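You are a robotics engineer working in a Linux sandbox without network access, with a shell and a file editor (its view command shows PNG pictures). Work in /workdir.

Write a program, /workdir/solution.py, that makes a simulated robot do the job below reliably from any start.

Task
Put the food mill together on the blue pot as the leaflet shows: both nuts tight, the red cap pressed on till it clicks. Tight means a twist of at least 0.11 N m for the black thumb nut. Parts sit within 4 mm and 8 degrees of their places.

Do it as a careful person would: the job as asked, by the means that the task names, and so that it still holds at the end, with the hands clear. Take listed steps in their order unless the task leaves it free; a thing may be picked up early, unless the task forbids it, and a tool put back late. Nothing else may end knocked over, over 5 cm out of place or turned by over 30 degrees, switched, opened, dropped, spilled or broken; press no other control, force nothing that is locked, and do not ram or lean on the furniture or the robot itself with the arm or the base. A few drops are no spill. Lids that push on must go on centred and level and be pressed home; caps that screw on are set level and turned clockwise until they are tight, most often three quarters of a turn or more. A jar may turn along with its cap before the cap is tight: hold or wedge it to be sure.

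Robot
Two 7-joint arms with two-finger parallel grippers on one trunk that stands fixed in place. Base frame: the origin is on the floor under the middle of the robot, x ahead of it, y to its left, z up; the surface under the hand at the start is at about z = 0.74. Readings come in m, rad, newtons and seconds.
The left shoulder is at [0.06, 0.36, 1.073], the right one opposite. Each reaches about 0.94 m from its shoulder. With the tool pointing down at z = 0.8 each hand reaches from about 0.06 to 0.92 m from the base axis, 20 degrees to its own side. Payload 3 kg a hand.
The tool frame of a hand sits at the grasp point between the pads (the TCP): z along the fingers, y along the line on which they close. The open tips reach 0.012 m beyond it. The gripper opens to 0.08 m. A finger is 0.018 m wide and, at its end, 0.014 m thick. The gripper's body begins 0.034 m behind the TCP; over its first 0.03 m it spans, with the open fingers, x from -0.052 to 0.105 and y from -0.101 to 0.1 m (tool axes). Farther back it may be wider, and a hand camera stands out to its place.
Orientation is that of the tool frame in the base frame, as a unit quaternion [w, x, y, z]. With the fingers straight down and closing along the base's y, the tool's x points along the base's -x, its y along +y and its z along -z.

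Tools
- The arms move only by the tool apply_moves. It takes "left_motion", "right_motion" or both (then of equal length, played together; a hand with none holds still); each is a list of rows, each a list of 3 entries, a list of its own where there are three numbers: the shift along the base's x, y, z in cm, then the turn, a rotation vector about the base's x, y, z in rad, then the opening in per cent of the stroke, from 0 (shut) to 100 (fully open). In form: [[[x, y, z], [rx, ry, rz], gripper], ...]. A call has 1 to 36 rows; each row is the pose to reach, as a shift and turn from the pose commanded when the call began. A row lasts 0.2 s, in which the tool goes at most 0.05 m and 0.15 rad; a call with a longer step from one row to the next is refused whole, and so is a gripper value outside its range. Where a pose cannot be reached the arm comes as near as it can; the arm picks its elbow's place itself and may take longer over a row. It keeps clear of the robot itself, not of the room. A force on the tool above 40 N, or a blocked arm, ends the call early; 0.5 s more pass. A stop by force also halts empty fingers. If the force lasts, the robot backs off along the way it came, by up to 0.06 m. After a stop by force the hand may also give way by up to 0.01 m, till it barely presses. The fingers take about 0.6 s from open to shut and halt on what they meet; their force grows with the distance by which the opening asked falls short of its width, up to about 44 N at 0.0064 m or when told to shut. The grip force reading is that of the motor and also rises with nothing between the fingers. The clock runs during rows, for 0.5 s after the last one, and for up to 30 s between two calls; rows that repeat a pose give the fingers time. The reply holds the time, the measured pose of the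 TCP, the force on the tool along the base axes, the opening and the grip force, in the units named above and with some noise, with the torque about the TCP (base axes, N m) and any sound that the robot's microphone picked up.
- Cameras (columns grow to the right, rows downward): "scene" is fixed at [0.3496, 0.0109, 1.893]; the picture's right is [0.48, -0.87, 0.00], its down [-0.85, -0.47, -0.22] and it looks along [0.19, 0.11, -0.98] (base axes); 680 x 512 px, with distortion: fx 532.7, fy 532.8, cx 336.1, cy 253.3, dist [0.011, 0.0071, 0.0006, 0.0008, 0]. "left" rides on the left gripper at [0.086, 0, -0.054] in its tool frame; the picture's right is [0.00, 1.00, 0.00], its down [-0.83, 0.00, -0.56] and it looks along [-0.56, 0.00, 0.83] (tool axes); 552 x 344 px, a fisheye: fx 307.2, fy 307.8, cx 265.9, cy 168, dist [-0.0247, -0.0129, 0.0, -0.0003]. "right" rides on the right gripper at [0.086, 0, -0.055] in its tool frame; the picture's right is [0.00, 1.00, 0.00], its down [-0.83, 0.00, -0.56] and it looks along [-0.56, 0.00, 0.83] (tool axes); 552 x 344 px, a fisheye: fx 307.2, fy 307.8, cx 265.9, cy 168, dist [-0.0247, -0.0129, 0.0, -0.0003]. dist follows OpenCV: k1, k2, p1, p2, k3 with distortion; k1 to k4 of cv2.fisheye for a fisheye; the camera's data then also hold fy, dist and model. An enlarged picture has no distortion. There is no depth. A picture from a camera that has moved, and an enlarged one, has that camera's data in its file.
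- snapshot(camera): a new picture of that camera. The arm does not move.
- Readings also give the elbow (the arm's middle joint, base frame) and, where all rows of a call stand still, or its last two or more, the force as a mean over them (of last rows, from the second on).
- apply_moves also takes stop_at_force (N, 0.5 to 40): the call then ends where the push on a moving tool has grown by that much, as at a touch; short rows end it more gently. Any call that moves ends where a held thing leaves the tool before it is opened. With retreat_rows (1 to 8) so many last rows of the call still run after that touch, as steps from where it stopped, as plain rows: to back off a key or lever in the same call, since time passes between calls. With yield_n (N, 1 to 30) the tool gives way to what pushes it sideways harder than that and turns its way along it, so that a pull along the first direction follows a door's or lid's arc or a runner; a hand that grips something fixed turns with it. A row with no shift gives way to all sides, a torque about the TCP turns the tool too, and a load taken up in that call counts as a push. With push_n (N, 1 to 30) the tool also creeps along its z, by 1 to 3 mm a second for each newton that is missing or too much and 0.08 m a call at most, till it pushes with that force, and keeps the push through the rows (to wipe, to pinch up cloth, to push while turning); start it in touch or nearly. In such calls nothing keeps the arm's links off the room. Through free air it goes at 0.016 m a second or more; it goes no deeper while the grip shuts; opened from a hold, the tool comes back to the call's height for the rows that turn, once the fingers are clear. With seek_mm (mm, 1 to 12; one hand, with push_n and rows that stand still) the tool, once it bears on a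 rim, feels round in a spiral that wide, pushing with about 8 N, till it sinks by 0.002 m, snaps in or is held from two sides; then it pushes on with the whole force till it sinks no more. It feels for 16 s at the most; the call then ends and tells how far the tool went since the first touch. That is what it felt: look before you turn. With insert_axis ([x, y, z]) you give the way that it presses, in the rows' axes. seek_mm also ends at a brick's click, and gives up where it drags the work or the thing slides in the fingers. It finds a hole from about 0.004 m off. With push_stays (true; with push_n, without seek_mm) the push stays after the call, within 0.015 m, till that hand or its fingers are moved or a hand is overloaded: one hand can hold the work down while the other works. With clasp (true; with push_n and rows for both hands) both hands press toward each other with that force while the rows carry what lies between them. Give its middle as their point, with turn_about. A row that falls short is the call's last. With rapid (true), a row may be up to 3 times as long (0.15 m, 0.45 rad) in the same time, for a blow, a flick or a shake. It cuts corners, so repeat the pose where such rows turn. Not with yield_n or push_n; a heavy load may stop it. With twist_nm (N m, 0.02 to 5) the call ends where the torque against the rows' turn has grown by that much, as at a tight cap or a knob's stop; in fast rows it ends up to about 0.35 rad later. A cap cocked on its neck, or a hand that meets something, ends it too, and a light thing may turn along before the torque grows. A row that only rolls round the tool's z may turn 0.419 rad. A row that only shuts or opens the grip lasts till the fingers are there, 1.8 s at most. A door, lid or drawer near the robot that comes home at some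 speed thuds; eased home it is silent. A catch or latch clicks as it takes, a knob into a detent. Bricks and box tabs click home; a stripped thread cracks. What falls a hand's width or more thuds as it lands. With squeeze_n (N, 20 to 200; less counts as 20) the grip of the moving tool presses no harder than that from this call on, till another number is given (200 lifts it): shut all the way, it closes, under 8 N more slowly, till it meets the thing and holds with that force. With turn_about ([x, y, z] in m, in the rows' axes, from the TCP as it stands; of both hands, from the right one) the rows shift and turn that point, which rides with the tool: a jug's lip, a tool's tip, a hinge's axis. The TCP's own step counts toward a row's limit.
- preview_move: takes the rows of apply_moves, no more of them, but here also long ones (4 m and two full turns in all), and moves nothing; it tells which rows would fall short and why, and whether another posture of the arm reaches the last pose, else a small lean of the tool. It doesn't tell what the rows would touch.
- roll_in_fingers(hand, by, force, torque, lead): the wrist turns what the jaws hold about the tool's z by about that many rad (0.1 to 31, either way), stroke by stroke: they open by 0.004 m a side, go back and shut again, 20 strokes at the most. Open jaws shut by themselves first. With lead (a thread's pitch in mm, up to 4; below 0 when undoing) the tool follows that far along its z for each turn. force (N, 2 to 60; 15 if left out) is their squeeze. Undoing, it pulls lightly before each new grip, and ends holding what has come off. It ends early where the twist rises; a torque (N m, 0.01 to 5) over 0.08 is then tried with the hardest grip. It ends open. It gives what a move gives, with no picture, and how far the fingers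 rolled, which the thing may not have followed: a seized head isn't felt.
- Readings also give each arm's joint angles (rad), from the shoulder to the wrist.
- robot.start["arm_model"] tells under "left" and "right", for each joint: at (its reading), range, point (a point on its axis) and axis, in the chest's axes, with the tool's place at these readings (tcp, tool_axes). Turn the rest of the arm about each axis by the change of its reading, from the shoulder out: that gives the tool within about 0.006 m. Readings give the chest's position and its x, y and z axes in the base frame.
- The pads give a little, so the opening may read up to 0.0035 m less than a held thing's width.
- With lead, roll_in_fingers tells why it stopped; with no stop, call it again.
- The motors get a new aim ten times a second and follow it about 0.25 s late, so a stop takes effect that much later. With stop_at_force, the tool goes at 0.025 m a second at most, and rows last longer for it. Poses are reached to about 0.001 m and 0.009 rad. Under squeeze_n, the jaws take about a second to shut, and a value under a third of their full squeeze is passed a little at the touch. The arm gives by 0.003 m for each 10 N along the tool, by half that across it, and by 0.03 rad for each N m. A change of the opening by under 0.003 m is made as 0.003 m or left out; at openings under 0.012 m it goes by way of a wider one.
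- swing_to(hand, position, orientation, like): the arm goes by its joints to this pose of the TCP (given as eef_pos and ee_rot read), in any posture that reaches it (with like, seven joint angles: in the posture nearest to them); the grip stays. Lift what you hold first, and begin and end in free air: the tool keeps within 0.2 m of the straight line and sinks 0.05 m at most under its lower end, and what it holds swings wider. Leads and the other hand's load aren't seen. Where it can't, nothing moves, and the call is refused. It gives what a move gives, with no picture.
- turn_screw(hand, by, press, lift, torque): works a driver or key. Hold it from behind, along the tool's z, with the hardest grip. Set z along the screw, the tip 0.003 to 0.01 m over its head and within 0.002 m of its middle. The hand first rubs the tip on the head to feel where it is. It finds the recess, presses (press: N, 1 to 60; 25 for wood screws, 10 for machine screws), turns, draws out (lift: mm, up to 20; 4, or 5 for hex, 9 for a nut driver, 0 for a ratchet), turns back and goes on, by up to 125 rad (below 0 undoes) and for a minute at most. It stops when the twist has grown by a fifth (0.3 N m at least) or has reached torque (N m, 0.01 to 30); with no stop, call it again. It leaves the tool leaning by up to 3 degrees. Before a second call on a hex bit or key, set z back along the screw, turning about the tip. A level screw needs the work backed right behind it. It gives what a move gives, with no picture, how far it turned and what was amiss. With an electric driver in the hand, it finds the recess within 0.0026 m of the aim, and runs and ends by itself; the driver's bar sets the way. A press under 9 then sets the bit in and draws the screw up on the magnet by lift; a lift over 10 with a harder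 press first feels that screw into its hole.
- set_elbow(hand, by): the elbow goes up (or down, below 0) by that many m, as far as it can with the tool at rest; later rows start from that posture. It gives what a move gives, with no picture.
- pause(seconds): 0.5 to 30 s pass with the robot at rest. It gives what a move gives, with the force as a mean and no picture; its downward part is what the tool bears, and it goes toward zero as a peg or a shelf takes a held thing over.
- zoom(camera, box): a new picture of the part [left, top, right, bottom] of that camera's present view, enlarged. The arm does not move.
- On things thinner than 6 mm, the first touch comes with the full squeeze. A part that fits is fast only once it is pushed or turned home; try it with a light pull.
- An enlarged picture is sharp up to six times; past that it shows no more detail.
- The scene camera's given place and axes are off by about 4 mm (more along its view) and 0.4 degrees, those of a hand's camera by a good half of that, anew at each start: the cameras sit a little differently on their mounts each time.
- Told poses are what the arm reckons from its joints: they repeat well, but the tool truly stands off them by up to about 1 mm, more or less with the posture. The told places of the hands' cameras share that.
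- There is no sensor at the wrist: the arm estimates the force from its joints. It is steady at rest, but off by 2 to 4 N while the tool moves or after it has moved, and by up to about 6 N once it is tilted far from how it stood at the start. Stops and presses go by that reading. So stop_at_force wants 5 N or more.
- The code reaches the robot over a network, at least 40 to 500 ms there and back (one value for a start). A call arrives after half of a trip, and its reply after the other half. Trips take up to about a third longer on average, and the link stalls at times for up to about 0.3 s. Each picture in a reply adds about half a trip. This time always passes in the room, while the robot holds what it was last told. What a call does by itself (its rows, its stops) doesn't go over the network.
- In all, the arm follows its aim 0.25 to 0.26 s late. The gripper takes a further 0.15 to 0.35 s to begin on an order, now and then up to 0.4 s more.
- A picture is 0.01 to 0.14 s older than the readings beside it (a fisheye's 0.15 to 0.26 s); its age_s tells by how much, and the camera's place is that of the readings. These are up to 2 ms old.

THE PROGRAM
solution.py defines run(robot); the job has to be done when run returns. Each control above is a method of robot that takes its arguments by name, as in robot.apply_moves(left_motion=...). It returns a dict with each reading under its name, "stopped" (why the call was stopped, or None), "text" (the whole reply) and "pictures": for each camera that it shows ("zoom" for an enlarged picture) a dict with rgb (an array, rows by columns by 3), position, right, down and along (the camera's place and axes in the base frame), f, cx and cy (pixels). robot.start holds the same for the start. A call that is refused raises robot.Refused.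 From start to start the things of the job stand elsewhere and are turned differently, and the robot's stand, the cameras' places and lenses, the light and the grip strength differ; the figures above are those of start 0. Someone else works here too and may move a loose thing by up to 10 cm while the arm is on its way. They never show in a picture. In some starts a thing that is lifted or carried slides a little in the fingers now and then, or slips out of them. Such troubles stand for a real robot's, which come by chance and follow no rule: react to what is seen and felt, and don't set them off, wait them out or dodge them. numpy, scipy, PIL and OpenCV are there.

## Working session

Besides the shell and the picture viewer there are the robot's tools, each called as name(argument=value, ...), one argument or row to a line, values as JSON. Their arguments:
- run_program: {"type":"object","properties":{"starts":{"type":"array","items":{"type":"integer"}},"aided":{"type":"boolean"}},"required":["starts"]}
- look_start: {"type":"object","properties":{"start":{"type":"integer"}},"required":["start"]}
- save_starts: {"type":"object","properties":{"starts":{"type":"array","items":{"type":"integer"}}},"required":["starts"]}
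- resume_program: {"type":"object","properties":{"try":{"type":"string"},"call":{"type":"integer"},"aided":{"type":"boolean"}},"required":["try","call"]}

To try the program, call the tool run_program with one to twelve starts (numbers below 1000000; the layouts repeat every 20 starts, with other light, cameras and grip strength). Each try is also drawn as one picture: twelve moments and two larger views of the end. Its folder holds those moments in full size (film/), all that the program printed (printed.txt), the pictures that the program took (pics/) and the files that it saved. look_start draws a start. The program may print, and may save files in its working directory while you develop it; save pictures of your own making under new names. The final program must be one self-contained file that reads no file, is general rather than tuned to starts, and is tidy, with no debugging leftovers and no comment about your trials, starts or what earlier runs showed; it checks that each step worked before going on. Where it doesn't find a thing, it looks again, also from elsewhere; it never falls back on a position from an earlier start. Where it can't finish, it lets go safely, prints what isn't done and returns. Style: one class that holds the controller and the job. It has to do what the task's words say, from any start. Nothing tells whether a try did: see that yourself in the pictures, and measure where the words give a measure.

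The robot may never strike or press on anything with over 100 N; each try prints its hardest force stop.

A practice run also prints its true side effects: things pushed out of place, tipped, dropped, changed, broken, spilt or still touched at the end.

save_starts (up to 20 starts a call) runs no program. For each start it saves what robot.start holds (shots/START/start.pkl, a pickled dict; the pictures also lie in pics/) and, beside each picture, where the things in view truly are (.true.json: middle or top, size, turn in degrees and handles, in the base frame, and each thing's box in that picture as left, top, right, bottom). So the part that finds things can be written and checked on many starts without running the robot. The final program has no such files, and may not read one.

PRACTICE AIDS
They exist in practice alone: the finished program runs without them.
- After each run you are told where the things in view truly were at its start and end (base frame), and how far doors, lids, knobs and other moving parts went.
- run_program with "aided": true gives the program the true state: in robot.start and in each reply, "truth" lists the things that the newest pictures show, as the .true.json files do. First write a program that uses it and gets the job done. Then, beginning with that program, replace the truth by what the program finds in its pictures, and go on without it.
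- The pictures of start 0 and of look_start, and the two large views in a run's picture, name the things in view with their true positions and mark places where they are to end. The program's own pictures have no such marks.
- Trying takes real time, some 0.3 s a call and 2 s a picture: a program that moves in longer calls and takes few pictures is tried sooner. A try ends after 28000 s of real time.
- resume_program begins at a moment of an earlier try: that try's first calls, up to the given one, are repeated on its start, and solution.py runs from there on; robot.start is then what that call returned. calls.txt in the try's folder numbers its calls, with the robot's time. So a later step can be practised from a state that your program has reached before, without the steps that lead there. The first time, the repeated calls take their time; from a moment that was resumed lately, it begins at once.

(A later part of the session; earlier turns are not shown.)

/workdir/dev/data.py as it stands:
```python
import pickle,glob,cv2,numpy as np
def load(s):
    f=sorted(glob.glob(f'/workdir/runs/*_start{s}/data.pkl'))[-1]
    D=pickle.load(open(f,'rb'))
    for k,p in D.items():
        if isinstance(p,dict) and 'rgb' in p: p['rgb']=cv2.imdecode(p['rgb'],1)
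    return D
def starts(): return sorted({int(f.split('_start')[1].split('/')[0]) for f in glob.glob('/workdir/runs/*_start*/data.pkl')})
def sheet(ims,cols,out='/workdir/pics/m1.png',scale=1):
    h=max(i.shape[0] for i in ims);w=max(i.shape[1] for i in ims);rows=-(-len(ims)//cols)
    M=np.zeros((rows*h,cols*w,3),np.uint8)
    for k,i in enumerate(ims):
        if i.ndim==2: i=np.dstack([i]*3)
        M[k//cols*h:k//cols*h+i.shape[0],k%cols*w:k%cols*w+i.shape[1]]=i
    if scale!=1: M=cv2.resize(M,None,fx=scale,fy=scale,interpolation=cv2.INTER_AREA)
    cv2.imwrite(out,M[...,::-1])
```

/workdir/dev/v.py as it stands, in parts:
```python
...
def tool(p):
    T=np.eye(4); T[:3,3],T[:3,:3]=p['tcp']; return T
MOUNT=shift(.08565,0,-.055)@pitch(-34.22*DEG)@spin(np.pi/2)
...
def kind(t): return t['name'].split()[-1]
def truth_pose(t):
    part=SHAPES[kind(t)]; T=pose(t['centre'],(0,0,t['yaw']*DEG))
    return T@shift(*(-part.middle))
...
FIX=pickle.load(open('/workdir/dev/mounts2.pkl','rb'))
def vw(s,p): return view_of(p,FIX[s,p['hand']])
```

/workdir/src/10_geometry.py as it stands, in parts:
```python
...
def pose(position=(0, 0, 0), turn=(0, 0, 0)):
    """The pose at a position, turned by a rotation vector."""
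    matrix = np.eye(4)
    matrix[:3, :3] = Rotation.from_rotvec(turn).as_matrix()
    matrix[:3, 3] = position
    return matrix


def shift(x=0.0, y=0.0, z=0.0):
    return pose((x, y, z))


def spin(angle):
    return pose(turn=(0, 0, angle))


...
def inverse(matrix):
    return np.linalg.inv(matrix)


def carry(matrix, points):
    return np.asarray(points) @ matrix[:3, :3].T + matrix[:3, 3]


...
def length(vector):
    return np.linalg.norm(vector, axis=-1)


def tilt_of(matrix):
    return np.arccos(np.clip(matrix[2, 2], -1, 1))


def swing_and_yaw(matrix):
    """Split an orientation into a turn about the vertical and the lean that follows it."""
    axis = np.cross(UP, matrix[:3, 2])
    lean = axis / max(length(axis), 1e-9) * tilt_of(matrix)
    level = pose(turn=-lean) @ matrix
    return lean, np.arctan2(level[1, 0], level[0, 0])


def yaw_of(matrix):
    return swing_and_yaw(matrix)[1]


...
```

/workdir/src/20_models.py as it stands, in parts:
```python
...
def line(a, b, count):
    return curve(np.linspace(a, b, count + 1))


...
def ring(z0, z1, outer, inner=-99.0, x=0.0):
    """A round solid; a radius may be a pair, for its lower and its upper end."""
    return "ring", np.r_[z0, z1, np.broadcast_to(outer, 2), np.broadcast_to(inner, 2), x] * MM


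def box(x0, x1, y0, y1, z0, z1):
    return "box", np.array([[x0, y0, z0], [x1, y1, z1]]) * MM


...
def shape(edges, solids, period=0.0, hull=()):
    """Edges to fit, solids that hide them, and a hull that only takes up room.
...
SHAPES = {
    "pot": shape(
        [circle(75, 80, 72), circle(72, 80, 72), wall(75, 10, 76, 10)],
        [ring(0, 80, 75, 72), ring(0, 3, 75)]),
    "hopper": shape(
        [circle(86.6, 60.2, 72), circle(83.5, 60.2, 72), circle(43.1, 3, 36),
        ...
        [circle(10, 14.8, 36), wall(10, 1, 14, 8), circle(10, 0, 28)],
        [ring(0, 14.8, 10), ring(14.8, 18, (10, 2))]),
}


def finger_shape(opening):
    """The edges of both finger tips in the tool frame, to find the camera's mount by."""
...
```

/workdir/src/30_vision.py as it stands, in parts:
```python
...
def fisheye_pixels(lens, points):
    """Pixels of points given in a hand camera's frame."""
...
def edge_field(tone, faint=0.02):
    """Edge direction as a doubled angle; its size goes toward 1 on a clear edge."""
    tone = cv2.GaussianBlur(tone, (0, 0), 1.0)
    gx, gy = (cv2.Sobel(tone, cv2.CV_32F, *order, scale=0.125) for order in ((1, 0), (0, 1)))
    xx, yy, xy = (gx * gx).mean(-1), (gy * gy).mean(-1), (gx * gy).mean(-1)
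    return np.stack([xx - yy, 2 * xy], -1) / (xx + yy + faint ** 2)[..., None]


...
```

View /workdir/pics/m1.png

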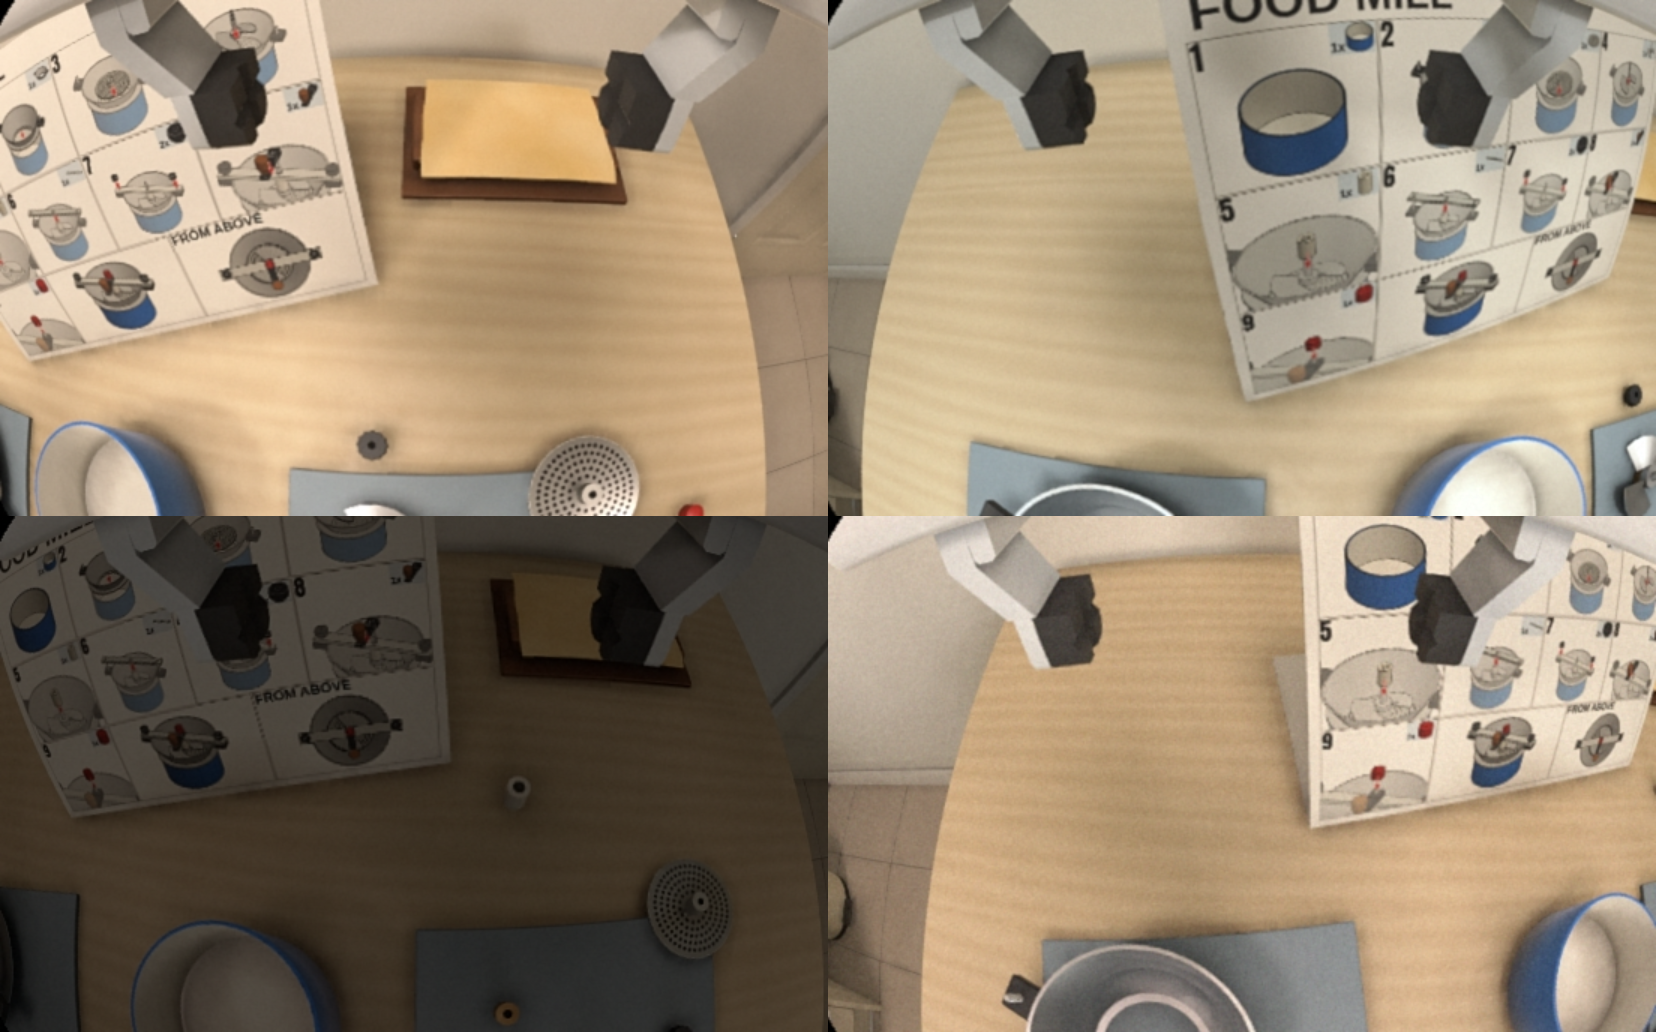

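```bash
cd /workdir && python3 - <<'E'
s=open('src/20_models.py').read()
s=s.replace('''        [ring(0, 14.8, 10), ring(14.8, 18, (10, 2))]),
}''','''        [ring(0, 14.8, 10), ring(14.8, 18, (10, 2))]),
    "leaflet": shape(
        [line((1, -205, 2), (1, 205, 2), 30)] + [line((6, y, 6), (62, y, 86), 20) for y in (-210, 210)],
        [box(0.7 * z, 0.7 * z + 12, -210, 210, z, z + 12) for z in range(0, 265, 12)], 2 * np.pi),
}''')
open('src/20_models.py','w').write(s)
E
cat > src/35_survey.py <<'E'


# --------------------------------------------------------------- table map
# Wide pictures are laid flat on planes at several heights and averaged. What
# truly lies at a height agrees between the pictures; prints and shadows fade.

TABLE = 0.74
BOARD = 8 * MM
CELL = 2 * MM
BINS = 8
TINTS = {"nut": (-0.33, -0.33, -0.33), "cap": (1.0, -1.0, 0.0), "sleeve": (-0.5, 0.0, 1.5)}


def table_map(shots, low, high):
    """Edge directions and tints of a region; shots are pairs of a picture and its camera."""
    x, y = np.meshgrid(np.arange(low[0], high[0], CELL), np.arange(low[1], high[1], CELL))
    grid = np.stack([x, y, np.full(x.shape, TABLE)], -1)
    angles = np.arange(BINS) * 2 * np.pi / BINS
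    sheets = []
    for picture, camera in shots:
        pixels = fisheye_pixels(picture, carry(inverse(camera), grid)).astype(np.float32)
        clear = (picture["rgb"].shape[1] - 2, picture["cy"] + 0.22 * picture["f"])
        valid = (pixels > 1).all(-1) & (pixels < clear).all(-1)
        valid &= length(grid[..., :2] - camera[:2, 3]) < camera[2, 3] - TABLE
        sharp = 0.4 * CELL * picture["f"] / (camera[2, 3] - TABLE)
        rgb = cv2.remap(cv2.GaussianBlur(picture["rgb"], (0, 0), sharp), pixels[..., 0], pixels[..., 1],
                        cv2.INTER_LINEAR, borderMode=cv2.BORDER_REPLICATE)
        tone = np.log(rgb.astype(np.float32) + 8)
        edges = np.maximum(edge_field(tone) @ np.float32([np.cos(angles), np.sin(angles)]), 0) ** 3
        tints = (tone - np.log(cv2.medianBlur(rgb, 31).astype(np.float32) + 8)) @ np.float32([*TINTS.values()]).T
        layers = np.dstack([edges, np.clip(tints, 0, 1), np.ones(x.shape)]) * valid[..., None] * 255
        sheets.append((layers.astype(np.uint8), camera[:3, 3]))
    return SimpleNamespace(sheets=sheets, low=np.array(low), size=x.shape, planes={})


def plane(table, height):
    """The averaged layers at a height over the table."""
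    key = round(height / (4 * MM))
    if key not in table.planes:
        total = 0
        for layers, eye in table.sheets:
            scale = 1 - key * 4 * MM / (eye[2] - TABLE)
            warp = np.c_[np.eye(2) * scale, (eye[:2] - table.low) / CELL * (1 - scale)]
            total = total + cv2.warpAffine(layers, warp, table.size[::-1]).astype(np.uint16)
        mean = total[..., :-1] * np.float32(255) / (total[..., -1:] + np.float32(150))
        table.planes[key] = np.ascontiguousarray(mean.astype(np.uint8).transpose(2, 0, 1))
    return table.planes[key]


def peaks(table, score, count):
    """Places of the highest peaks of a score map, with their cells."""
    rows, columns = np.nonzero((score == cv2.dilate(score, np.ones((15, 15), np.uint8))) & (score > 0))
    order = np.argsort(-score[rows, columns])[:count]
    return [(table.low + CELL * np.array([columns[i], rows[i]]), (rows[i], columns[i])) for i in order]


def rest_poses(kind):
    """The ways in which a large part may stand, relative to the table under it."""
    part = SHAPES[kind]
    turns = np.arange(0, part.period or 1e-6, 5 * MM / part.radius)
    if kind == "leaflet":
        return [spin(turn) for turn in np.arange(-30, 31, 1.0) * DEG]
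    stances = [shift(z=z) for z in (0, BOARD)]
    if kind == "paddle":
        rocker = np.array([np.cos(120 * DEG), np.sin(120 * DEG), 0])
        stances += [shift(z=12 * MM)] + [pose((0, 0, z), rocker * side * 22 * DEG)
                                         for z in (3 * MM, 11 * MM) for side in (-1, 1)]
    return [spin(turn) @ stance for turn in turns for stance in stances]


def outline_matches(table, kind, count=4):
    """The likeliest poses of a large part, each with its score."""
    edges = SHAPES[kind].edges
    edges = edges[(edges[:, 6] == 0) & (np.abs(edges[:, 5]) < 0.9)]
    edges = edges[np.linspace(0, len(edges) - 1, 70).astype(int)]
    stances = rest_poses(kind)
    rows, columns = table.size
    best, which = np.zeros(table.size, np.uint16), np.zeros(table.size, int)
    for number, stance in enumerate(stances):
        points, along = carry(stance, edges[:, :3]), edges[:, 3:6] @ stance[:3, :3].T
        bins = np.round((np.arctan2(along[:, 1], along[:, 0]) / np.pi + 0.5) * BINS).astype(int) % BINS
        total = np.zeros(table.size, np.uint16)
        for (x, y), z, layer in zip(np.round(points[:, :2] / CELL).astype(int), points[:, 2], bins):
            if abs(x) < columns and abs(y) < rows:
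                source = plane(table, z)[layer, max(y, 0):rows + min(y, 0), max(x, 0):columns + min(x, 0)]
                total[max(-y, 0):rows + min(-y, 0), max(-x, 0):columns + min(-x, 0)] += source
        which[total > best] = number
        best = np.maximum(best, total)
    score = best.astype(np.float32) / (255 * len(edges))
    return [(score[cell], shift(*place, TABLE) @ stances[which[cell]]) for place, cell in peaks(table, score, count)]


def tint_matches(table, kind, count=25):
    """The likeliest places of a small part, each with its score."""
    height = BOARD / 2 + 0.7 * SHAPES[kind].height
    layer = plane(table, height)[BINS + list(TINTS).index(kind)].astype(np.float32) / 255
    around = np.max([np.roll(cv2.blur(layer, (5, 5)), (round(11 * np.cos(turn)), round(11 * np.sin(turn))), (0, 1))
                     for turn in np.arange(12) * 30 * DEG], 0)
    score = cv2.GaussianBlur(layer, (0, 0), 2.5) - 0.6 * around
    return [(score[cell], shift(*place, TABLE + BOARD / 2)) for place, cell in peaks(table, score, count)]
E
cd dev && cat > t9.py <<'E'
from v import *
for s in (map(int,sys.argv[1:]) if sys.argv[1:] else starts()):
    D=load(s); t0=time.time()
    shots=[(p,tool(p)@FIX[s,p['hand']]@MOUNT) for k,p in D.items() if k.startswith('survey')]
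    M=table_map(shots,(0.22,-0.58),(0.98,0.76)); t1=time.time(); print('start',s)
    TR=[t for v in D['truth'].values() for t in v if 'size' in t]
    for n in SHAPES:
        c=tint_matches(M,n,5) if n in TINTS else outline_matches(M,n,3)
        ts=[t for t in TR if (kind(t)==n or (n=='leaflet' and n in t['name'])) ]
        def err(at): return min(length((carry(at,SHAPES[n].middle)-t['centre'])[:2]) for t in ts)*1000
        print('  ',n.ljust(8),' '.join(f'{sc:.2f}({err(at):.0f})' for sc,at in c), ('tilt %.0f/%d yaw %.0f/%d'%(tilt_of(c[0][1])/DEG,ts[0]['tilt'],yaw_of(c[0][1])/DEG,ts[0]['yaw'])) if SHAPES[n].period>1 else '')
    print('   time',round(t1-t0,1),round(time.time()-t1,1))
E
python3 t9.py
```

```text
start 0
   pot      0.53(1) 0.26(300) 0.13(242) 
   hopper   0.53(0) 0.17(289) 0.16(316) tilt 0/0 yaw 73/72
   disc     0.36(3) 0.33(741) 0.21(233) 
   paddle   0.25(318) 0.22(427) 0.21(18) tilt 0/25 yaw 121/-84
   sleeve   0.21(101) 0.20(543) 0.19(51) 0.17(254) 0.17(5) 
   bar      0.60(0) 0.39(98) 0.33(98) tilt 0/0 yaw 92/-88
   nut      0.60(1) 0.59(6) 0.42(119) 0.40(74) 0.36(91) 
   crank    0.40(2) 0.34(402) 0.32(441) tilt 0/0 yaw 106/103
   cap      0.64(1) 0.20(219) 0.13(162) 0.07(90) 0.07(287) 
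   leaflet  0.29(488) 0.29(491) 0.29(521) tilt 0/0 yaw 0/-97
   time 0.8 3.8
start 3
   pot      0.62(1) 0.28(382) 0.13(333) 
   hopper   0.55(2) 0.19(382) 0.17(351) tilt 0/0 yaw 70/68
   disc     0.40(1) 0.36(771) 0.23(123) 
   paddle   0.43(1) 0.24(304) 0.22(561) tilt 0/0 yaw 115/115
   sleeve   0.24(116) 0.21(547) 0.21(307) 0.20(71) 0.20(6) 
   bar      0.64(2) 0.42(96) 0.35(98) tilt 0/0 yaw 99/-82
   nut      0.67(0) 0.65(1) 0.42(68) 0.38(64) 0.30(119) 
   crank    0.44(1) 0.37(622) 0.37(582) tilt 0/0 yaw 150/153
   cap      0.77(2) 0.24(644) 0.23(189) 0.18(88) 0.11(606) 
   leaflet  0.44(3) 0.32(472) 0.32(477) tilt 0/0 yaw 9/-81
   time 1.2 4.2
start 6
   pot      0.58(1) 0.25(289) 0.25(290) 
   hopper   0.57(1) 0.19(311) 0.17(269) tilt 0/0 yaw 65/-115
   disc     0.38(679) 0.37(1) 0.24(177) 
   paddle   0.42(0) 0.23(507) 0.23(174) tilt 0/0 yaw 89/-90
   sleeve   0.25(706) 0.17(620) 0.17(322) 0.16(421) 0.16(422) 
   bar      0.56(2) 0.43(872) 0.32(99) tilt 0/0 yaw 99/100
   nut      0.67(2) 0.62(2) 0.41(182) 0.38(285) 0.30(134) 
   crank    0.46(1) 0.36(445) 0.36(441) tilt 0/0 yaw -179/-175
   cap      0.59(2) 0.14(659) 0.11(524) 0.10(464) 0.10(616) 
   leaflet  0.37(484) 0.36(477) 0.35(592) tilt 0/0 yaw 0/-76
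   time 1.2 4.1
start 7
   pot      0.57(1) 0.26(265) 0.24(275) 
   hopper   0.54(2) 0.19(294) 0.17(254) tilt 0/0 yaw 70/69
   disc     0.45(2) 0.36(663) 0.23(222) 
   paddle   0.25(8) 0.23(757) 0.22(217) tilt 0/12 yaw 68/69
   sleeve   0.38(534) 0.33(102) 0.24(447) 0.23(233) 0.23(533) 
   bar      0.53(1) 0.45(700) 0.36(96) tilt 0/2 yaw 94/-85
   nut      0.61(1) 0.60(1) 0.42(125) 0.37(198) 0.33(124) 
   crank    0.48(2) 0.38(406) 0.37(458) tilt 0/0 yaw 156/155
   cap      0.64(3) 0.21(226) 0.16(636) 0.15(663) 0.14(631) 
   leaflet  0.43(2) 0.37(483) 0.37(487) tilt 0/0 yaw 6/-84
   time 1.1 3.9
start 9
   pot      0.38(1) 0.24(350) 0.11(391) 
   hopper   0.44(1) 0.16(388) 0.13(354) tilt 0/0 yaw 173/-9
   disc     0.34(2) 0.29(788) 0.23(405) 
   paddle   0.26(279) 0.18(541) 0.16(452) tilt 0/22 yaw 136/-1
   sleeve   0.18(146) 0.16(819) 0.16(307) 0.14(527) 0.13(517) 
   bar      0.47(3) 0.31(97) 0.28(51) tilt 0/14 yaw 10/-171
   nut      0.67(2) 0.59(2) 0.36(99) 0.36(67) 0.29(125) 
   crank    0.46(0) 0.34(13) 0.29(422) tilt 0/0 yaw 69/69
   cap      0.71(3) 0.17(267) 0.14(164) 0.06(86) 0.06(63) 
   leaflet  0.40(660) 0.37(527) 0.36(515) tilt 0/0 yaw 0/-100
   time 0.8 3.4
start 11
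   pot      0.53(1) 0.28(283) 0.13(323) 
   hopper   0.50(1) 0.16(140) 0.16(290) tilt 0/0 yaw 93/-89
   disc     0.40(3) 0.33(813) 0.22(303) 
   paddle   0.29(4) 0.27(316) 0.21(507) tilt 22/19 yaw 121/-60
   sleeve   0.25(102) 0.20(393) 0.15(4) 0.14(470) 0.14(498) 
   bar      0.56(1) 0.35(98) 0.33(98) tilt 0/0 yaw 81/82
   nut      0.65(3) 0.63(2) 0.41(221) 0.33(177) 0.32(269) 
   crank    0.47(2) 0.35(567) 0.34(605) tilt 0/0 yaw 94/93
   cap      0.72(0) 0.21(250) 0.14(165) 0.07(118) 0.06(221) 
   leaflet  0.37(471) 0.36(515) 0.36(477) tilt 0/0 yaw 0/-83
   time 1.1 3.9
start 12
   pot      0.63(1) 0.26(235) 0.14(181) 
   hopper   0.53(0) 0.19(32) 0.18(237) tilt 0/0 yaw 178/-3
   disc     0.46(1) 0.36(612) 0.22(379) 
   paddle   0.31(5) 0.25(301) 0.24(390) tilt 22/23 yaw 89/86
   sleeve   0.20(461) 0.19(4) 0.19(306) 0.17(327) 0.16(353) 
   bar      0.55(1) 0.34(99) 0.31(97) tilt 0/0 yaw 76/-103
   nut      0.68(2) 0.67(3) 0.48(210) 0.40(438) 0.31(109) 
   crank    0.45(2) 0.33(609) 0.31(648) tilt 0/0 yaw -116/-115
   cap      0.58(2) 0.22(354) 0.18(805) 0.14(262) 0.13(763) 
   leaflet  0.43(6) 0.33(433) 0.33(439) tilt 0/0 yaw 10/-80
   time 1.1 3.9
start 14
   pot      0.59(1) 0.26(284) 0.25(291) 
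   hopper   0.54(1) 0.17(284) 0.17(318) tilt 0/0 yaw 33/33
   disc     0.40(1) 0.35(566) 0.23(444) 
   paddle   0.26(332) 0.24(684) 0.24(2) tilt 0/19 yaw 89/30
   sleeve   0.33(458) 0.27(146) 0.23(460) 0.18(136) 0.17(5) 
   bar      0.53(1) 0.31(98) 0.31(98) tilt 0/11 yaw 104/-76
   nut      0.67(2) 0.58(2) 0.43(230) 0.32(337) 0.25(285) 
   crank    0.47(2) 0.34(522) 0.31(663) tilt 0/0 yaw -73/-70
   cap      0.74(1) 0.22(238) 0.15(81) 0.09(756) 0.09(658) 
   leaflet  0.37(2) 0.34(531) 0.33(516) tilt 0/0 yaw -15/-105
   time 1.1 3.9
start 16
   pot      0.63(0) 0.29(295) 0.14(276) 
   hopper   0.53(2) 0.21(273) 0.20(304) tilt 0/0 yaw 93/-89
   disc     0.40(1) 0.34(767) 0.27(311) 
   paddle   0.26(171) 0.24(805) 0.24(2) tilt 0/26 yaw 121/102
   sleeve   0.21(252) 0.19(264) 0.18(276) 0.18(315) 0.18(255) 
   bar      0.68(2) 0.39(98) 0.39(98) tilt 0/0 yaw 92/92
   nut      0.72(1) 0.61(0) 0.41(185) 0.35(127) 0.30(156) 
   crank    0.50(2) 0.36(308) 0.35(447) tilt 0/0 yaw -23/-24
   cap      0.76(1) 0.22(196) 0.15(567) 0.14(604) 0.13(71) 
   leaflet  0.38(1) 0.31(399) 0.30(398) tilt 0/0 yaw 3/-87
   time 1.1 4.2
start 32
   pot      0.58(1) 0.26(236) 0.16(180) 
   hopper   0.53(2) 0.17(207) 0.17(267) tilt 0/0 yaw 178/-3
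   disc     0.44(1) 0.35(612) 0.21(379) 
   paddle   0.29(2) 0.24(390) 0.23(300) tilt 22/23 yaw 89/86
   sleeve   0.18(461) 0.17(296) 0.17(325) 0.16(2) 0.14(357) 
   bar      0.56(1) 0.30(98) 0.27(97) tilt 0/0 yaw 76/-103
   nut      0.69(2) 0.66(2) 0.47(210) 0.39(234) 0.39(438) 
   crank    0.47(0) 0.32(4) 0.30(609) tilt 0/0 yaw -116/-115
   cap      0.59(2) 0.20(355) 0.16(806) 0.13(262) 0.12(764) 
   leaflet  0.34(7) 0.28(437) 0.28(445) tilt 0/0 yaw 10/-80
   time 1.2 3.9
```

```bash
cd /workdir/dev && cat > t10.py <<'E'
from v import *
for s in starts():
    D=load(s)
    for k,t in enumerate(D['things']):
        n=kind(t)
        if n=='paddle' or (n=='nut' and t['tilt']>10):
            vs=[vw(s,D[f'{n}{k}_{j}']) for j in range(3)]
            if n=='nut': print(s,t); continue
            at,q=fit(SHAPES[n],truth_pose(t),vs,[8*MM]*3+[30*DEG,30*DEG,15*DEG],tries=20000)
            lean,yaw=swing_and_yaw(at); l=spin(-yaw)[:3,:3]@lean
            print(s,round(q,2),t['tilt'],'tilt',round(tilt_of(at)/DEG,1),'axis',round(np.arctan2(l[1],l[0])/DEG%180),'z',round((at[2,3]-TABLE)*1000,1))
E
python3 t10.py
```

```text
0 0.97 25 tilt 24.8 axis 100 z 6.2
3 0.91 0 tilt 0.1 axis 15 z 7.6
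6 0.92 0 tilt 0.0 axis 57 z 10.9
6 {'name': 'black thumb nut', 'centre': [0.308, -0.198, 0.752], 'size': [0.024, 0.024, 0.016], 'yaw': -87.0, 'tilt': 90, 'foot_top_z': [0.737, 0.766]}
7 0.92 12 tilt 11.9 axis 121 z -0.1
9 0.96 22 tilt 22.0 axis 119 z 9.0
11 0.94 19 tilt 18.9 axis 94 z 5.8
11 {'name': 'black thumb nut', 'centre': [0.587, 0.06, 0.752], 'size': [0.024, 0.024, 0.016], 'yaw': 179.0, 'tilt': 90, 'foot_top_z': [0.737, 0.766]}
12 0.84 23 tilt 22.9 axis 108 z 4.2
14 0.92 19 tilt 18.6 axis 97 z 5.8
16 0.76 26 tilt 26.1 axis 103 z 5.8
32 0.74 23 tilt 23.9 axis 107 z 5.1
```

```bash
cd /workdir && python3 - <<'E'
s=open('src/35_survey.py').read()
a=s.index('def rest_poses'); b=s.index('def tint_matches')
s=s[:a]+'''def rest_poses(kind):
    """The ways in which a part commonly stands, relative to the table under it."""
    if kind == "leaflet":
        return [spin(turn) for turn in np.arange(-30, 31, 1.0) * DEG]
    part = SHAPES[kind]
    stances = [shift(z=z) for z in (0, BOARD)]
    if kind == "paddle":
        stances += [shift(z=11 * MM)] + [
            pose((0, 0, z * MM), side * lean * DEG * np.array([np.cos(axis * DEG), np.sin(axis * DEG), 0]))
            for lean, axis, z in ((12, 118, 2), (19, 97, 6), (24, 107, 6)) for side in (-1, 1)]
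    step = (7 if kind == "paddle" else 5) * MM / part.radius
    return [spin(turn) @ stance for turn in np.arange(0, part.period or step, step) for stance in stances]


def outline_matches(table, kind, count=6):
    """The likeliest poses of a part, each with its score; every stretch of its outline counts."""
    edges = SHAPES[kind].edges
    edges = edges[(edges[:, 6] == 0) & (np.abs(edges[:, 5]) < 0.9) & (edges[:, 2] > 0.5 * MM)]
    edges = edges[np.linspace(0, len(edges) - 1, 72).astype(int)]
    stances = rest_poses(kind)
    rows, columns = table.size
    best, which = np.zeros(table.size, np.float32), np.zeros(table.size, int)
    for number, stance in enumerate(stances):
        points, along = carry(stance, edges[:, :3]), edges[:, 3:6] @ stance[:3, :3].T
        bins = np.round((np.arctan2(along[:, 1], along[:, 0]) / np.pi + 0.5) * BINS).astype(int) % BINS
        sums = np.full((8, rows, columns), 40, np.uint16)
        for i, (x, y) in enumerate(np.round(points[:, :2] / CELL).astype(int)):
            if abs(x) < columns and abs(y) < rows:
                source = plane(table, points[i, 2])[bins[i], max(y, 0):rows + min(y, 0), max(x, 0):columns + min(x, 0)]
                sums[i // 9, max(-y, 0):rows + min(-y, 0), max(-x, 0):columns + min(-x, 0)] += source
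        product = sums.prod(0, dtype=np.float32)
        which[product > best] = number
        best = np.maximum(best, product)
    score = best ** (1 / 8) / (255 * 9)
    return [(score[cell], shift(*place, TABLE) @ stances[which[cell]]) for place, cell in peaks(table, score, count)]


'''+s[b:]
open('src/35_survey.py','w').write(s)
E
cd dev; sed -i 's/c=tint_matches(M,n,5) if n in TINTS else/c=tint_matches(M,n,5) if n in ("nut","cap") else/' t9.py; python3 t9.py | sort -s -k1,1 | grep -v -E "^ *(nut|cap|start)"
```

```text
   bar      0.60(0) 0.37(98) 0.24(98) tilt 0/0 yaw 92/-88
   bar      0.64(2) 0.38(96) 0.26(98) tilt 0/0 yaw 99/-82
   bar      0.56(2) 0.34(875) 0.29(846) tilt 0/0 yaw 99/100
   bar      0.52(2) 0.35(701) 0.31(96) tilt 0/2 yaw 94/-85
   bar      0.45(3) 0.23(97) 0.23(99) tilt 0/14 yaw 10/-171
   bar      0.57(1) 0.26(98) 0.25(98) tilt 0/0 yaw 81/82
   bar      0.55(1) 0.25(99) 0.23(97) tilt 0/0 yaw 76/-103
   bar      0.53(1) 0.28(98) 0.27(98) tilt 0/11 yaw 104/-76
   bar      0.68(2) 0.28(98) 0.28(98) tilt 0/0 yaw 92/92
   bar      0.56(1) 0.23(98) 0.21(99) tilt 0/0 yaw 76/-103
   crank    0.41(1) 0.32(402) 0.32(2) tilt 0/0 yaw 100/103
   crank    0.44(1) 0.35(622) 0.34(578) tilt 0/0 yaw 156/153
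   crank    0.48(1) 0.31(439) 0.30(3) tilt 0/0 yaw -173/-175
   crank    0.48(2) 0.31(403) 0.31(460) tilt 0/0 yaw 156/155
   crank    0.46(0) 0.32(9) 0.26(420) tilt 0/0 yaw 69/69
   crank    0.48(2) 0.33(565) 0.31(659) tilt 0/0 yaw 94/93
   crank    0.46(2) 0.31(5) 0.29(650) tilt 0/0 yaw -116/-115
   crank    0.47(2) 0.32(522) 0.29(1) tilt 0/0 yaw -73/-70
   crank    0.50(2) 0.31(305) 0.31(449) tilt 0/0 yaw -23/-24
   crank    0.48(0) 0.31(5) 0.25(612) tilt 0/0 yaw -116/-115
   disc     0.35(3) 0.16(307) 0.15(741) 
   disc     0.37(1) 0.21(308) 0.19(490) 
   disc     0.38(1) 0.22(175) 0.16(454) 
   disc     0.47(2) 0.17(222) 0.16(663) 
   disc     0.34(2) 0.14(788) 0.11(848) 
   disc     0.40(3) 0.19(303) 0.15(811) 
   disc     0.47(1) 0.18(552) 0.18(570) 
   disc     0.40(1) 0.18(441) 0.16(271) 
   disc     0.43(2) 0.15(311) 0.15(767) 
   disc     0.45(1) 0.18(573) 0.16(477) 
   hopper   0.53(0) 0.16(306) 0.16(290) tilt 0/0 yaw 73/72
   hopper   0.56(1) 0.18(351) 0.18(396) tilt 0/0 yaw 68/68
   hopper   0.60(1) 0.18(309) 0.17(270) tilt 0/0 yaw 65/-115
   hopper   0.56(1) 0.20(294) 0.17(254) tilt 0/0 yaw 70/69
   hopper   0.43(1) 0.16(388) 0.14(326) tilt 0/0 yaw 171/-9
   hopper   0.51(1) 0.15(291) 0.15(137) tilt 0/0 yaw 90/-89
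   hopper   0.55(0) 0.19(208) 0.18(268) tilt 0/0 yaw 178/-3
   hopper   0.56(2) 0.16(256) 0.16(312) tilt 0/0 yaw 33/33
   hopper   0.56(2) 0.21(270) 0.20(332) tilt 0/0 yaw 90/-89
   hopper   0.54(2) 0.18(205) 0.17(269) tilt 0/0 yaw 176/-3
   leaflet  0.19(605) 0.17(468) 0.16(488) tilt 0/0 yaw 0/-97
   leaflet  0.42(3) 0.19(35) 0.17(585) tilt 0/0 yaw 9/-81
   leaflet  0.35(2) 0.20(34) 0.19(484) tilt 0/0 yaw 15/-76
   leaflet  0.40(2) 0.20(482) 0.20(620) tilt 0/0 yaw 6/-84
   leaflet  0.22(660) 0.16(527) 0.16(510) tilt 0/0 yaw 0/-100
   leaflet  0.18(269) 0.17(613) 0.17(552) tilt 0/0 yaw 7/-83
   leaflet  0.39(6) 0.17(45) 0.16(433) tilt 0/0 yaw 10/-80
   leaflet  0.28(2) 0.18(496) 0.18(503) tilt 0/0 yaw -15/-105
   leaflet  0.33(1) 0.24(81) 0.19(33) tilt 0/0 yaw 3/-87
   leaflet  0.32(7) 0.15(566) 0.15(46) tilt 0/0 yaw 10/-80
   paddle   0.25(5) 0.21(324) 0.15(337) tilt 24/25 yaw 95/-84
   paddle   0.43(1) 0.21(451) 0.21(312) tilt 0/0 yaw 117/115
   paddle   0.42(0) 0.20(328) 0.19(172) tilt 0/0 yaw 88/-90
   paddle   0.28(3) 0.20(688) 0.20(668) tilt 12/12 yaw 66/69
   paddle   0.21(280) 0.14(579) 0.13(469) tilt 0/22 yaw 0/-1
   paddle   0.32(2) 0.21(316) 0.16(496) tilt 19/19 yaw 117/-60
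   paddle   0.32(2) 0.20(301) 0.20(265) tilt 24/23 yaw 88/86
   paddle   0.32(1) 0.23(329) 0.18(689) tilt 19/19 yaw 29/30
   paddle   0.28(2) 0.20(170) 0.18(435) tilt 24/26 yaw 103/102
   paddle   0.33(1) 0.20(305) 0.18(266) tilt 24/23 yaw 88/86
   pot      0.55(1) 0.26(300) 0.14(244) 
   pot      0.64(1) 0.27(380) 0.15(333) 
   pot      0.60(1) 0.25(290) 0.14(240) 
   pot      0.58(1) 0.25(265) 0.15(148) 
   pot      0.37(1) 0.20(352) 0.15(317) 
   pot      0.53(1) 0.30(282) 0.14(323) 
   pot      0.64(1) 0.24(235) 0.24(236) 
   pot      0.59(1) 0.26(283) 0.14(221) 
   pot      0.64(0) 0.28(295) 0.15(36) 
   pot      0.60(1) 0.25(239) 0.15(180) 
   sleeve   0.48(1) 0.41(540) 0.41(315) 
   sleeve   0.50(267) 0.49(0) 0.48(197) 
   sleeve   0.49(1) 0.34(463) 0.30(308) 
   sleeve   0.61(2) 0.44(190) 0.40(241) 
   sleeve   0.61(1) 0.41(115) 0.38(144) 
   sleeve   0.49(2) 0.47(393) 0.33(340) 
   sleeve   0.49(325) 0.48(3) 0.33(207) 
   sleeve   0.53(146) 0.43(1) 0.34(385) 
   sleeve   0.59(0) 0.50(315) 0.41(177) 
   sleeve   0.45(2) 0.42(325) 0.34(208) 
   time 0.8 4.4
   time 1.1 4.4
   time 1.1 4.6
   time 1.2 4.5
   time 0.7 4.1
   time 1.2 4.5
   time 1.1 4.4
   time 1.1 4.3
   time 1.1 4.1
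   time 1.1 4.3
```

```bash
cd /workdir/dev
cat > t11.py <<'E'
from v import *
np.set_printoptions(precision=3)
S=pickle.load(open('/workdir/shots/0/start.pkl','rb'))
A=S['arm_model']; print(A.keys()); 
for h in ('left','right'):
    a=A[h]
    for k,v in a.items():
        if isinstance(v,list) and isinstance(v[0],dict):
            for j in v: print(j)
        else: print(k,v)
print([k for k in S])
E
python3 t11.py; grep -h -A12 -i "went\|side effect" ../runs/009*/*.txt | head -40; ls ../runs ../runs/009*
```

```text
dict_keys(['left', 'right'])
at [0.13509, -0.15289, 0.10804, 2.30593, 0.01937, 0.9889, 0.23161]
range [[-2.86234, 2.86234], [-1.72788, 1.72788], [-2.86234, 2.86234], [0.10472, 3.03687], [-2.86234, 2.86234], [-0.57596, 3.12414], [-3.64774, 2.07694]]
point [[0.06, 0.36, 0.0], [0.06, 0.36, 0.0], [0.0123, 0.3665, 0.3123], [0.0914, 0.3467, 0.3248], [0.4473, 0.2614, 0.1823], [0.4473, 0.2614, 0.1823], [0.5329, 0.2413, 0.0752]]
axis [[0.0, 0.0, -1.0], [0.1346, 0.9909, 0.0], [0.1509, -0.0205, -0.9883], [0.2395, 0.9708, 0.0164], [-0.8126, 0.1912, 0.5505], [0.2292, 0.9734, 0.0003], [0.001, -0.0006, 1.0]]
slides [False, False, False, False, False, False, False]
tcp [0.5328, 0.2413, -0.0248]
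tool_axes [[-1.0, -0.0003, 0.001], [-0.0003, 1.0, 0.0006], [-0.001, 0.0006, -1.0]]
at [0.07505, -0.01972, 0.01902, 2.05338, 0.0007, 1.10811, 0.09303]
range [[-2.86234, 2.86234], [-1.72788, 1.72788], [-2.86234, 2.86234], [0.10472, 3.03687], [-2.86234, 2.86234], [-0.57596, 3.12414], [-3.64774, 2.07694]]
point [[0.06, -0.36, 0.0], [0.06, -0.36, 0.0], [0.0538, -0.3605, 0.3159], [0.1359, -0.3527, 0.3176], [0.5147, -0.317, 0.2199], [0.5147, -0.317, 0.2199], [0.6023, -0.3088, 0.1129]]
axis [[0.0, 0.0, 1.0], [-0.0749, 0.9972, 0.0], [-0.0196, -0.0015, 0.9998], [-0.0939, 0.9956, -0.0004], [0.8908, 0.0839, -0.4465], [-0.0936, 0.9956, 0.0002], [-0.0002, 0.0002, -1.0]]
slides [False, False, False, False, False, False, False]
tcp [0.6023, -0.3087, 0.0129]
tool_axes [[-1.0, -0.0007, 0.0002], [-0.0007, 1.0, 0.0002], [-0.0002, 0.0002, -1.0]]
['stopped', 'text', 't', 'left_eef_pos', 'left_ee_rot', 'left_ft_force', 'left_ft_torque', 'left_gripper_width', 'left_finger_force', 'left_joint angles', 'left_elbow', 'right_eef_pos', 'right_ee_rot', 'right_ft_force', 'right_ft_torque', 'right_gripper_width', 'right_finger_force', 'right_joint angles', 'right_elbow', 'chest position', 'chest axes', 'pictures', 'arm_model']
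../runs:
002_start0
003_start0
004_start13
005_start4
006_start4
007_start4
008_start4
009_start4
010_start4
011_start0
011_start6
011_start9
012_start11
012_start12
012_start14
012_start16
012_start3
012_start32
012_start6
012_start7

../runs/009_start4:
calls.txt
e0.pkl
e0.png
e1.pkl
e1.png
film
film.png
pics
printed.txt
solution.py
```

```bash
cd /workdir/dev && cat e3.py | head -40; cat e7.py; cat ../runs/010_start4/printed.txt | tail -20 | cut -c1-400
```

```text
def run(robot):
    d=Dev(robot);h='left'
    pot=np.array(d.T('pot')['centre']); hp=np.array(d.T('hopper')['centre']); yaw=np.radians(d.T('hopper')['yaw'])
    p,R=d.campose(pot+[0,0,0.07],0.33,np.radians(80),np.radians(72)); d.go('right',p+[0,0,0.1],R);d.go('right',p,R)
    a=yaw-np.pi/2   # radial direction of the grasp
    u=np.array([np.cos(a),np.sin(a),0]); print(u)
    tilt=np.radians(33)
    z=-u*np.sin(tilt)+np.array([0,0,-np.cos(tilt)])
    y=-u*np.cos(tilt)+np.array([0,0,np.sin(tilt)])
    R=np.array([np.cross(y,z),y,z]).T
    rim=np.array([hp[0],hp[1],0.808])+u*0.0855
    g=rim+z*0.010
    d.go(h,g-z*0.05+[0,0,0.05],R,grip=35);d.show(h)
    d.go(h,g-z*0.04,R)
    d.go(h,g,R,stop_at_force=8);d.show(h,'at')
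    d.rel(h,[0,0,0],grip=0);d.show(h,'shut')
    tr(d,'hopper')
    d.rel(h,[0,0,0.02],n=4,hold=3);d.show(h,'lift');print(d.last['text'])
    tr(d,'hopper')
    d.rel(h,[0,0,0.08],n=4,hold=3);d.show(h,'lift')
    tr(d,'hopper')
    t=d.T('hopper');c=np.array(t['centre'])
    d.rel(h,(pot-c)*[1,1,0],n=12,hold=3);d.show(h,'over')
    tr(d,'hopper');sidecam(d,pot+[0,0,0.07],'a1',0.12)
    d.rel(h,[0,0,-0.06],n=12,stop_at_force=6);d.show(h,'down')
    tr(d,'hopper','pot');sidecam(d,pot+[0,0,0.07],'a2',0.12)
    d.rel(h,[0,0,0],grip=30);d.show(h,'open')
    d.go(h,d.pos(h)-z*0.05)
    tr(d,'hopper','pot');sidecam(d,pot+[0,0,0.07],'a3',0.12)
    d.go(h,d.pos(h)+[0,0,0.05],DOWN)
    c=np.array(d.T('disc')['centre'])
    R=rz(np.radians(-40))@DOWN
    d.go(h,[c[0],c[1],0.92],R,grip=50);d.show(h)
    d.go(h,[c[0],c[1],0.79],R)
    d.go(h,[c[0],c[1],0.766],R,stop_at_force=8);d.show(h,'at')
    d.rel(h,[0,0,0],grip=0);d.show(h,'shut')
    d.rel(h,[0,0,0.14],n=6,hold=3);d.show(h,'lift')
    tr(d,'disc')
    hp=np.array(d.T('hopper')['centre'])
    d.go(h,[hp[0],hp[1],0.9],DOWN)
def run(robot):
    d=Dev(robot);h='left';t0=time.time()
    d.rel(h,[0,0,0.02],grip=60)
    d.rel(h,[0,0,0],[0,0,2.0],n=14)
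    d.go(h,[0.6355,0.0885,0.91],DOWN)
    d.go(h,[0.6355,0.0885,0.884],DOWN,hold=2);fine(d,h,[0.6355,0.089,0.884],DOWN,5);nut(d);own(d,h,'e0',(190,190,340,340))
    for i,tq in enumerate([0.13,0.13,0.2]):
        r=d.note(robot.roll_in_fingers(hand=h,by=12,force=15,torque=tq,lead=1));d.show(h,'roll');nut(d);print(time.time()-t0)
    own(d,h,'e1',(190,190,340,340))
    d.rel(h,[0,0,0],grip=0,hold=3);d.show(h,'shut')
    for i in range(10):
        d.rel(h,[0,0,0],[0,0,-0.04],hold=2);d.show(h,'tw');
        if i%3==2: nut(d)
    d.rel(h,[0,0,0],grip=50,hold=3);d.show(h,'open');nut(d)
66.02895855903625
roll t 375.1 [0.6349 0.09   0.8832] rot [  0.12   0.46 -25.07] F [0.2, 0.2, 1.9] M [-0.26, 0.0, 0.02] w 0.036 0.1 stop the twist at the wrist rose to the torque asked for ['fingers rolled: 0.035', 'strokes: 2', 'stopped: the twist at the wrist rose to the torque asked for']
    [('el pot', [0.613, 0.186, 0.78], 12.0, 0), ('hopper', [0.614, 0.187, 0.841], -79.0, 0), ('mb nut', [0.633, 0.091, 0.876], 139.0, 0)]
88.84930610656738
shut t 377.1 [0.6349 0.09   0.8832] rot [  0.12   0.46 -25.07] F [0.0, 0.0, 2.1] M [-0.25, -0.02, 0.01] w 0.0227 30.4 stop  []
tw t 378.3 [0.6342 0.0898 0.8833] rot [  0.23   0.35 -26.96] F [-1.0, -1.5, 2.4] M [-0.05, -0.03, 0.12] w 0.0227 30.0 stop  []
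tw t 379.5 [0.6342 0.0896 0.8833] rot [  0.12   0.46 -29.32] F [-1.3, -3.7, 1.4] M [0.07, 0.05, 0.28] w 0.0227 29.9 stop  []
tw t 380.7 [0.6345 0.0895 0.8833] rot [  0.12   0.35 -31.47] F [-2.3, -3.2, 1.0] M [0.08, -0.16, 0.17] w 0.0227 29.6 stop  []
    [('el pot', [0.613, 0.186, 0.78], 12.0, 0), ('hopper', [0.615, 0.187, 0.841], -79.0, 0), ('mb nut', [0.633, 0.091, 0.876], 135.0, 0)]
tw t 382.0 [0.6343 0.0894 0.8833] rot [  0.     0.46 -33.83] F [-1.8, -2.7, 1.9] M [-0.02, -0.08, 0.18] w 0.0227 30.5 stop  []
tw t 383.2 [0.6348 0.0891 0.8834] rot [  0.12   0.47 -35.75] F [-2.1, -2.1, 1.7] M [0.0, -0.18, 0.26] w 0.0227 30.0 stop  []
tw t 384.4 [0.6338 0.0889 0.8833] rot [  0.12   0.47 -38.17] F [-1.9, -1.8, 0.4] M [-0.05, -0.11, 0.19] w 0.023 29.5 stop  []
    [('el pot', [0.614, 0.186, 0.78], 12.0, 0), ('hopper', [0.614, 0.187, 0.841], -80.0, 0), ('mb nut', [0.632, 0.091, 0.876], 130.0, 0)]
tw t 385.7 [0.6338 0.0887 0.8833] rot [  0.     0.59 -40.6 ] F [-2.7, -4.4, 0.0] M [-0.07, -0.1, 0.34] w 0.023 30.2 stop  []
tw t 386.9 [0.634  0.0884 0.8833] rot [  0.23   0.47 -42.71] F [-3.8, -4.2, -0.2] M [-0.09, -0.33, 0.25] w 0.023 30.2 stop  []
tw t 388.1 [0.6339 0.0884 0.8835] rot [  0.12   0.35 -45.03] F [-3.2, -3.9, -0.6] M [-0.18, -0.16, 0.37] w 0.0232 29.8 stop  []
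    [('el pot', [0.614, 0.186, 0.78], 12.0, 0), ('hopper', [0.614, 0.187, 0.841], -80.0, 0), ('mb nut', [0.632, 0.091, 0.876], 129.0, 0)]
tw t 389.4 [0.6338 0.0884 0.8835] rot [  0.12   0.24 -47.39] F [-2.4, -3.6, -0.3] M [-0.17, -0.14, 0.28] w 0.0232 29.9 stop  []
open t 391.3 [0.6341 0.0901 0.8834] rot [  0.12   0.24 -47.9 ] F [-1.5, 0.1, 0.2] M [-0.15, -0.19, 0.12] w 0.0403 0.1 stop  []
    [('el pot', [0.614, 0.186, 0.78], 12.0, 0), ('hopper', [0.614, 0.187, 0.841], -80.0, 0), ('mb nut', [0.631, 0.091, 0.876], 129.0, 0)]
```

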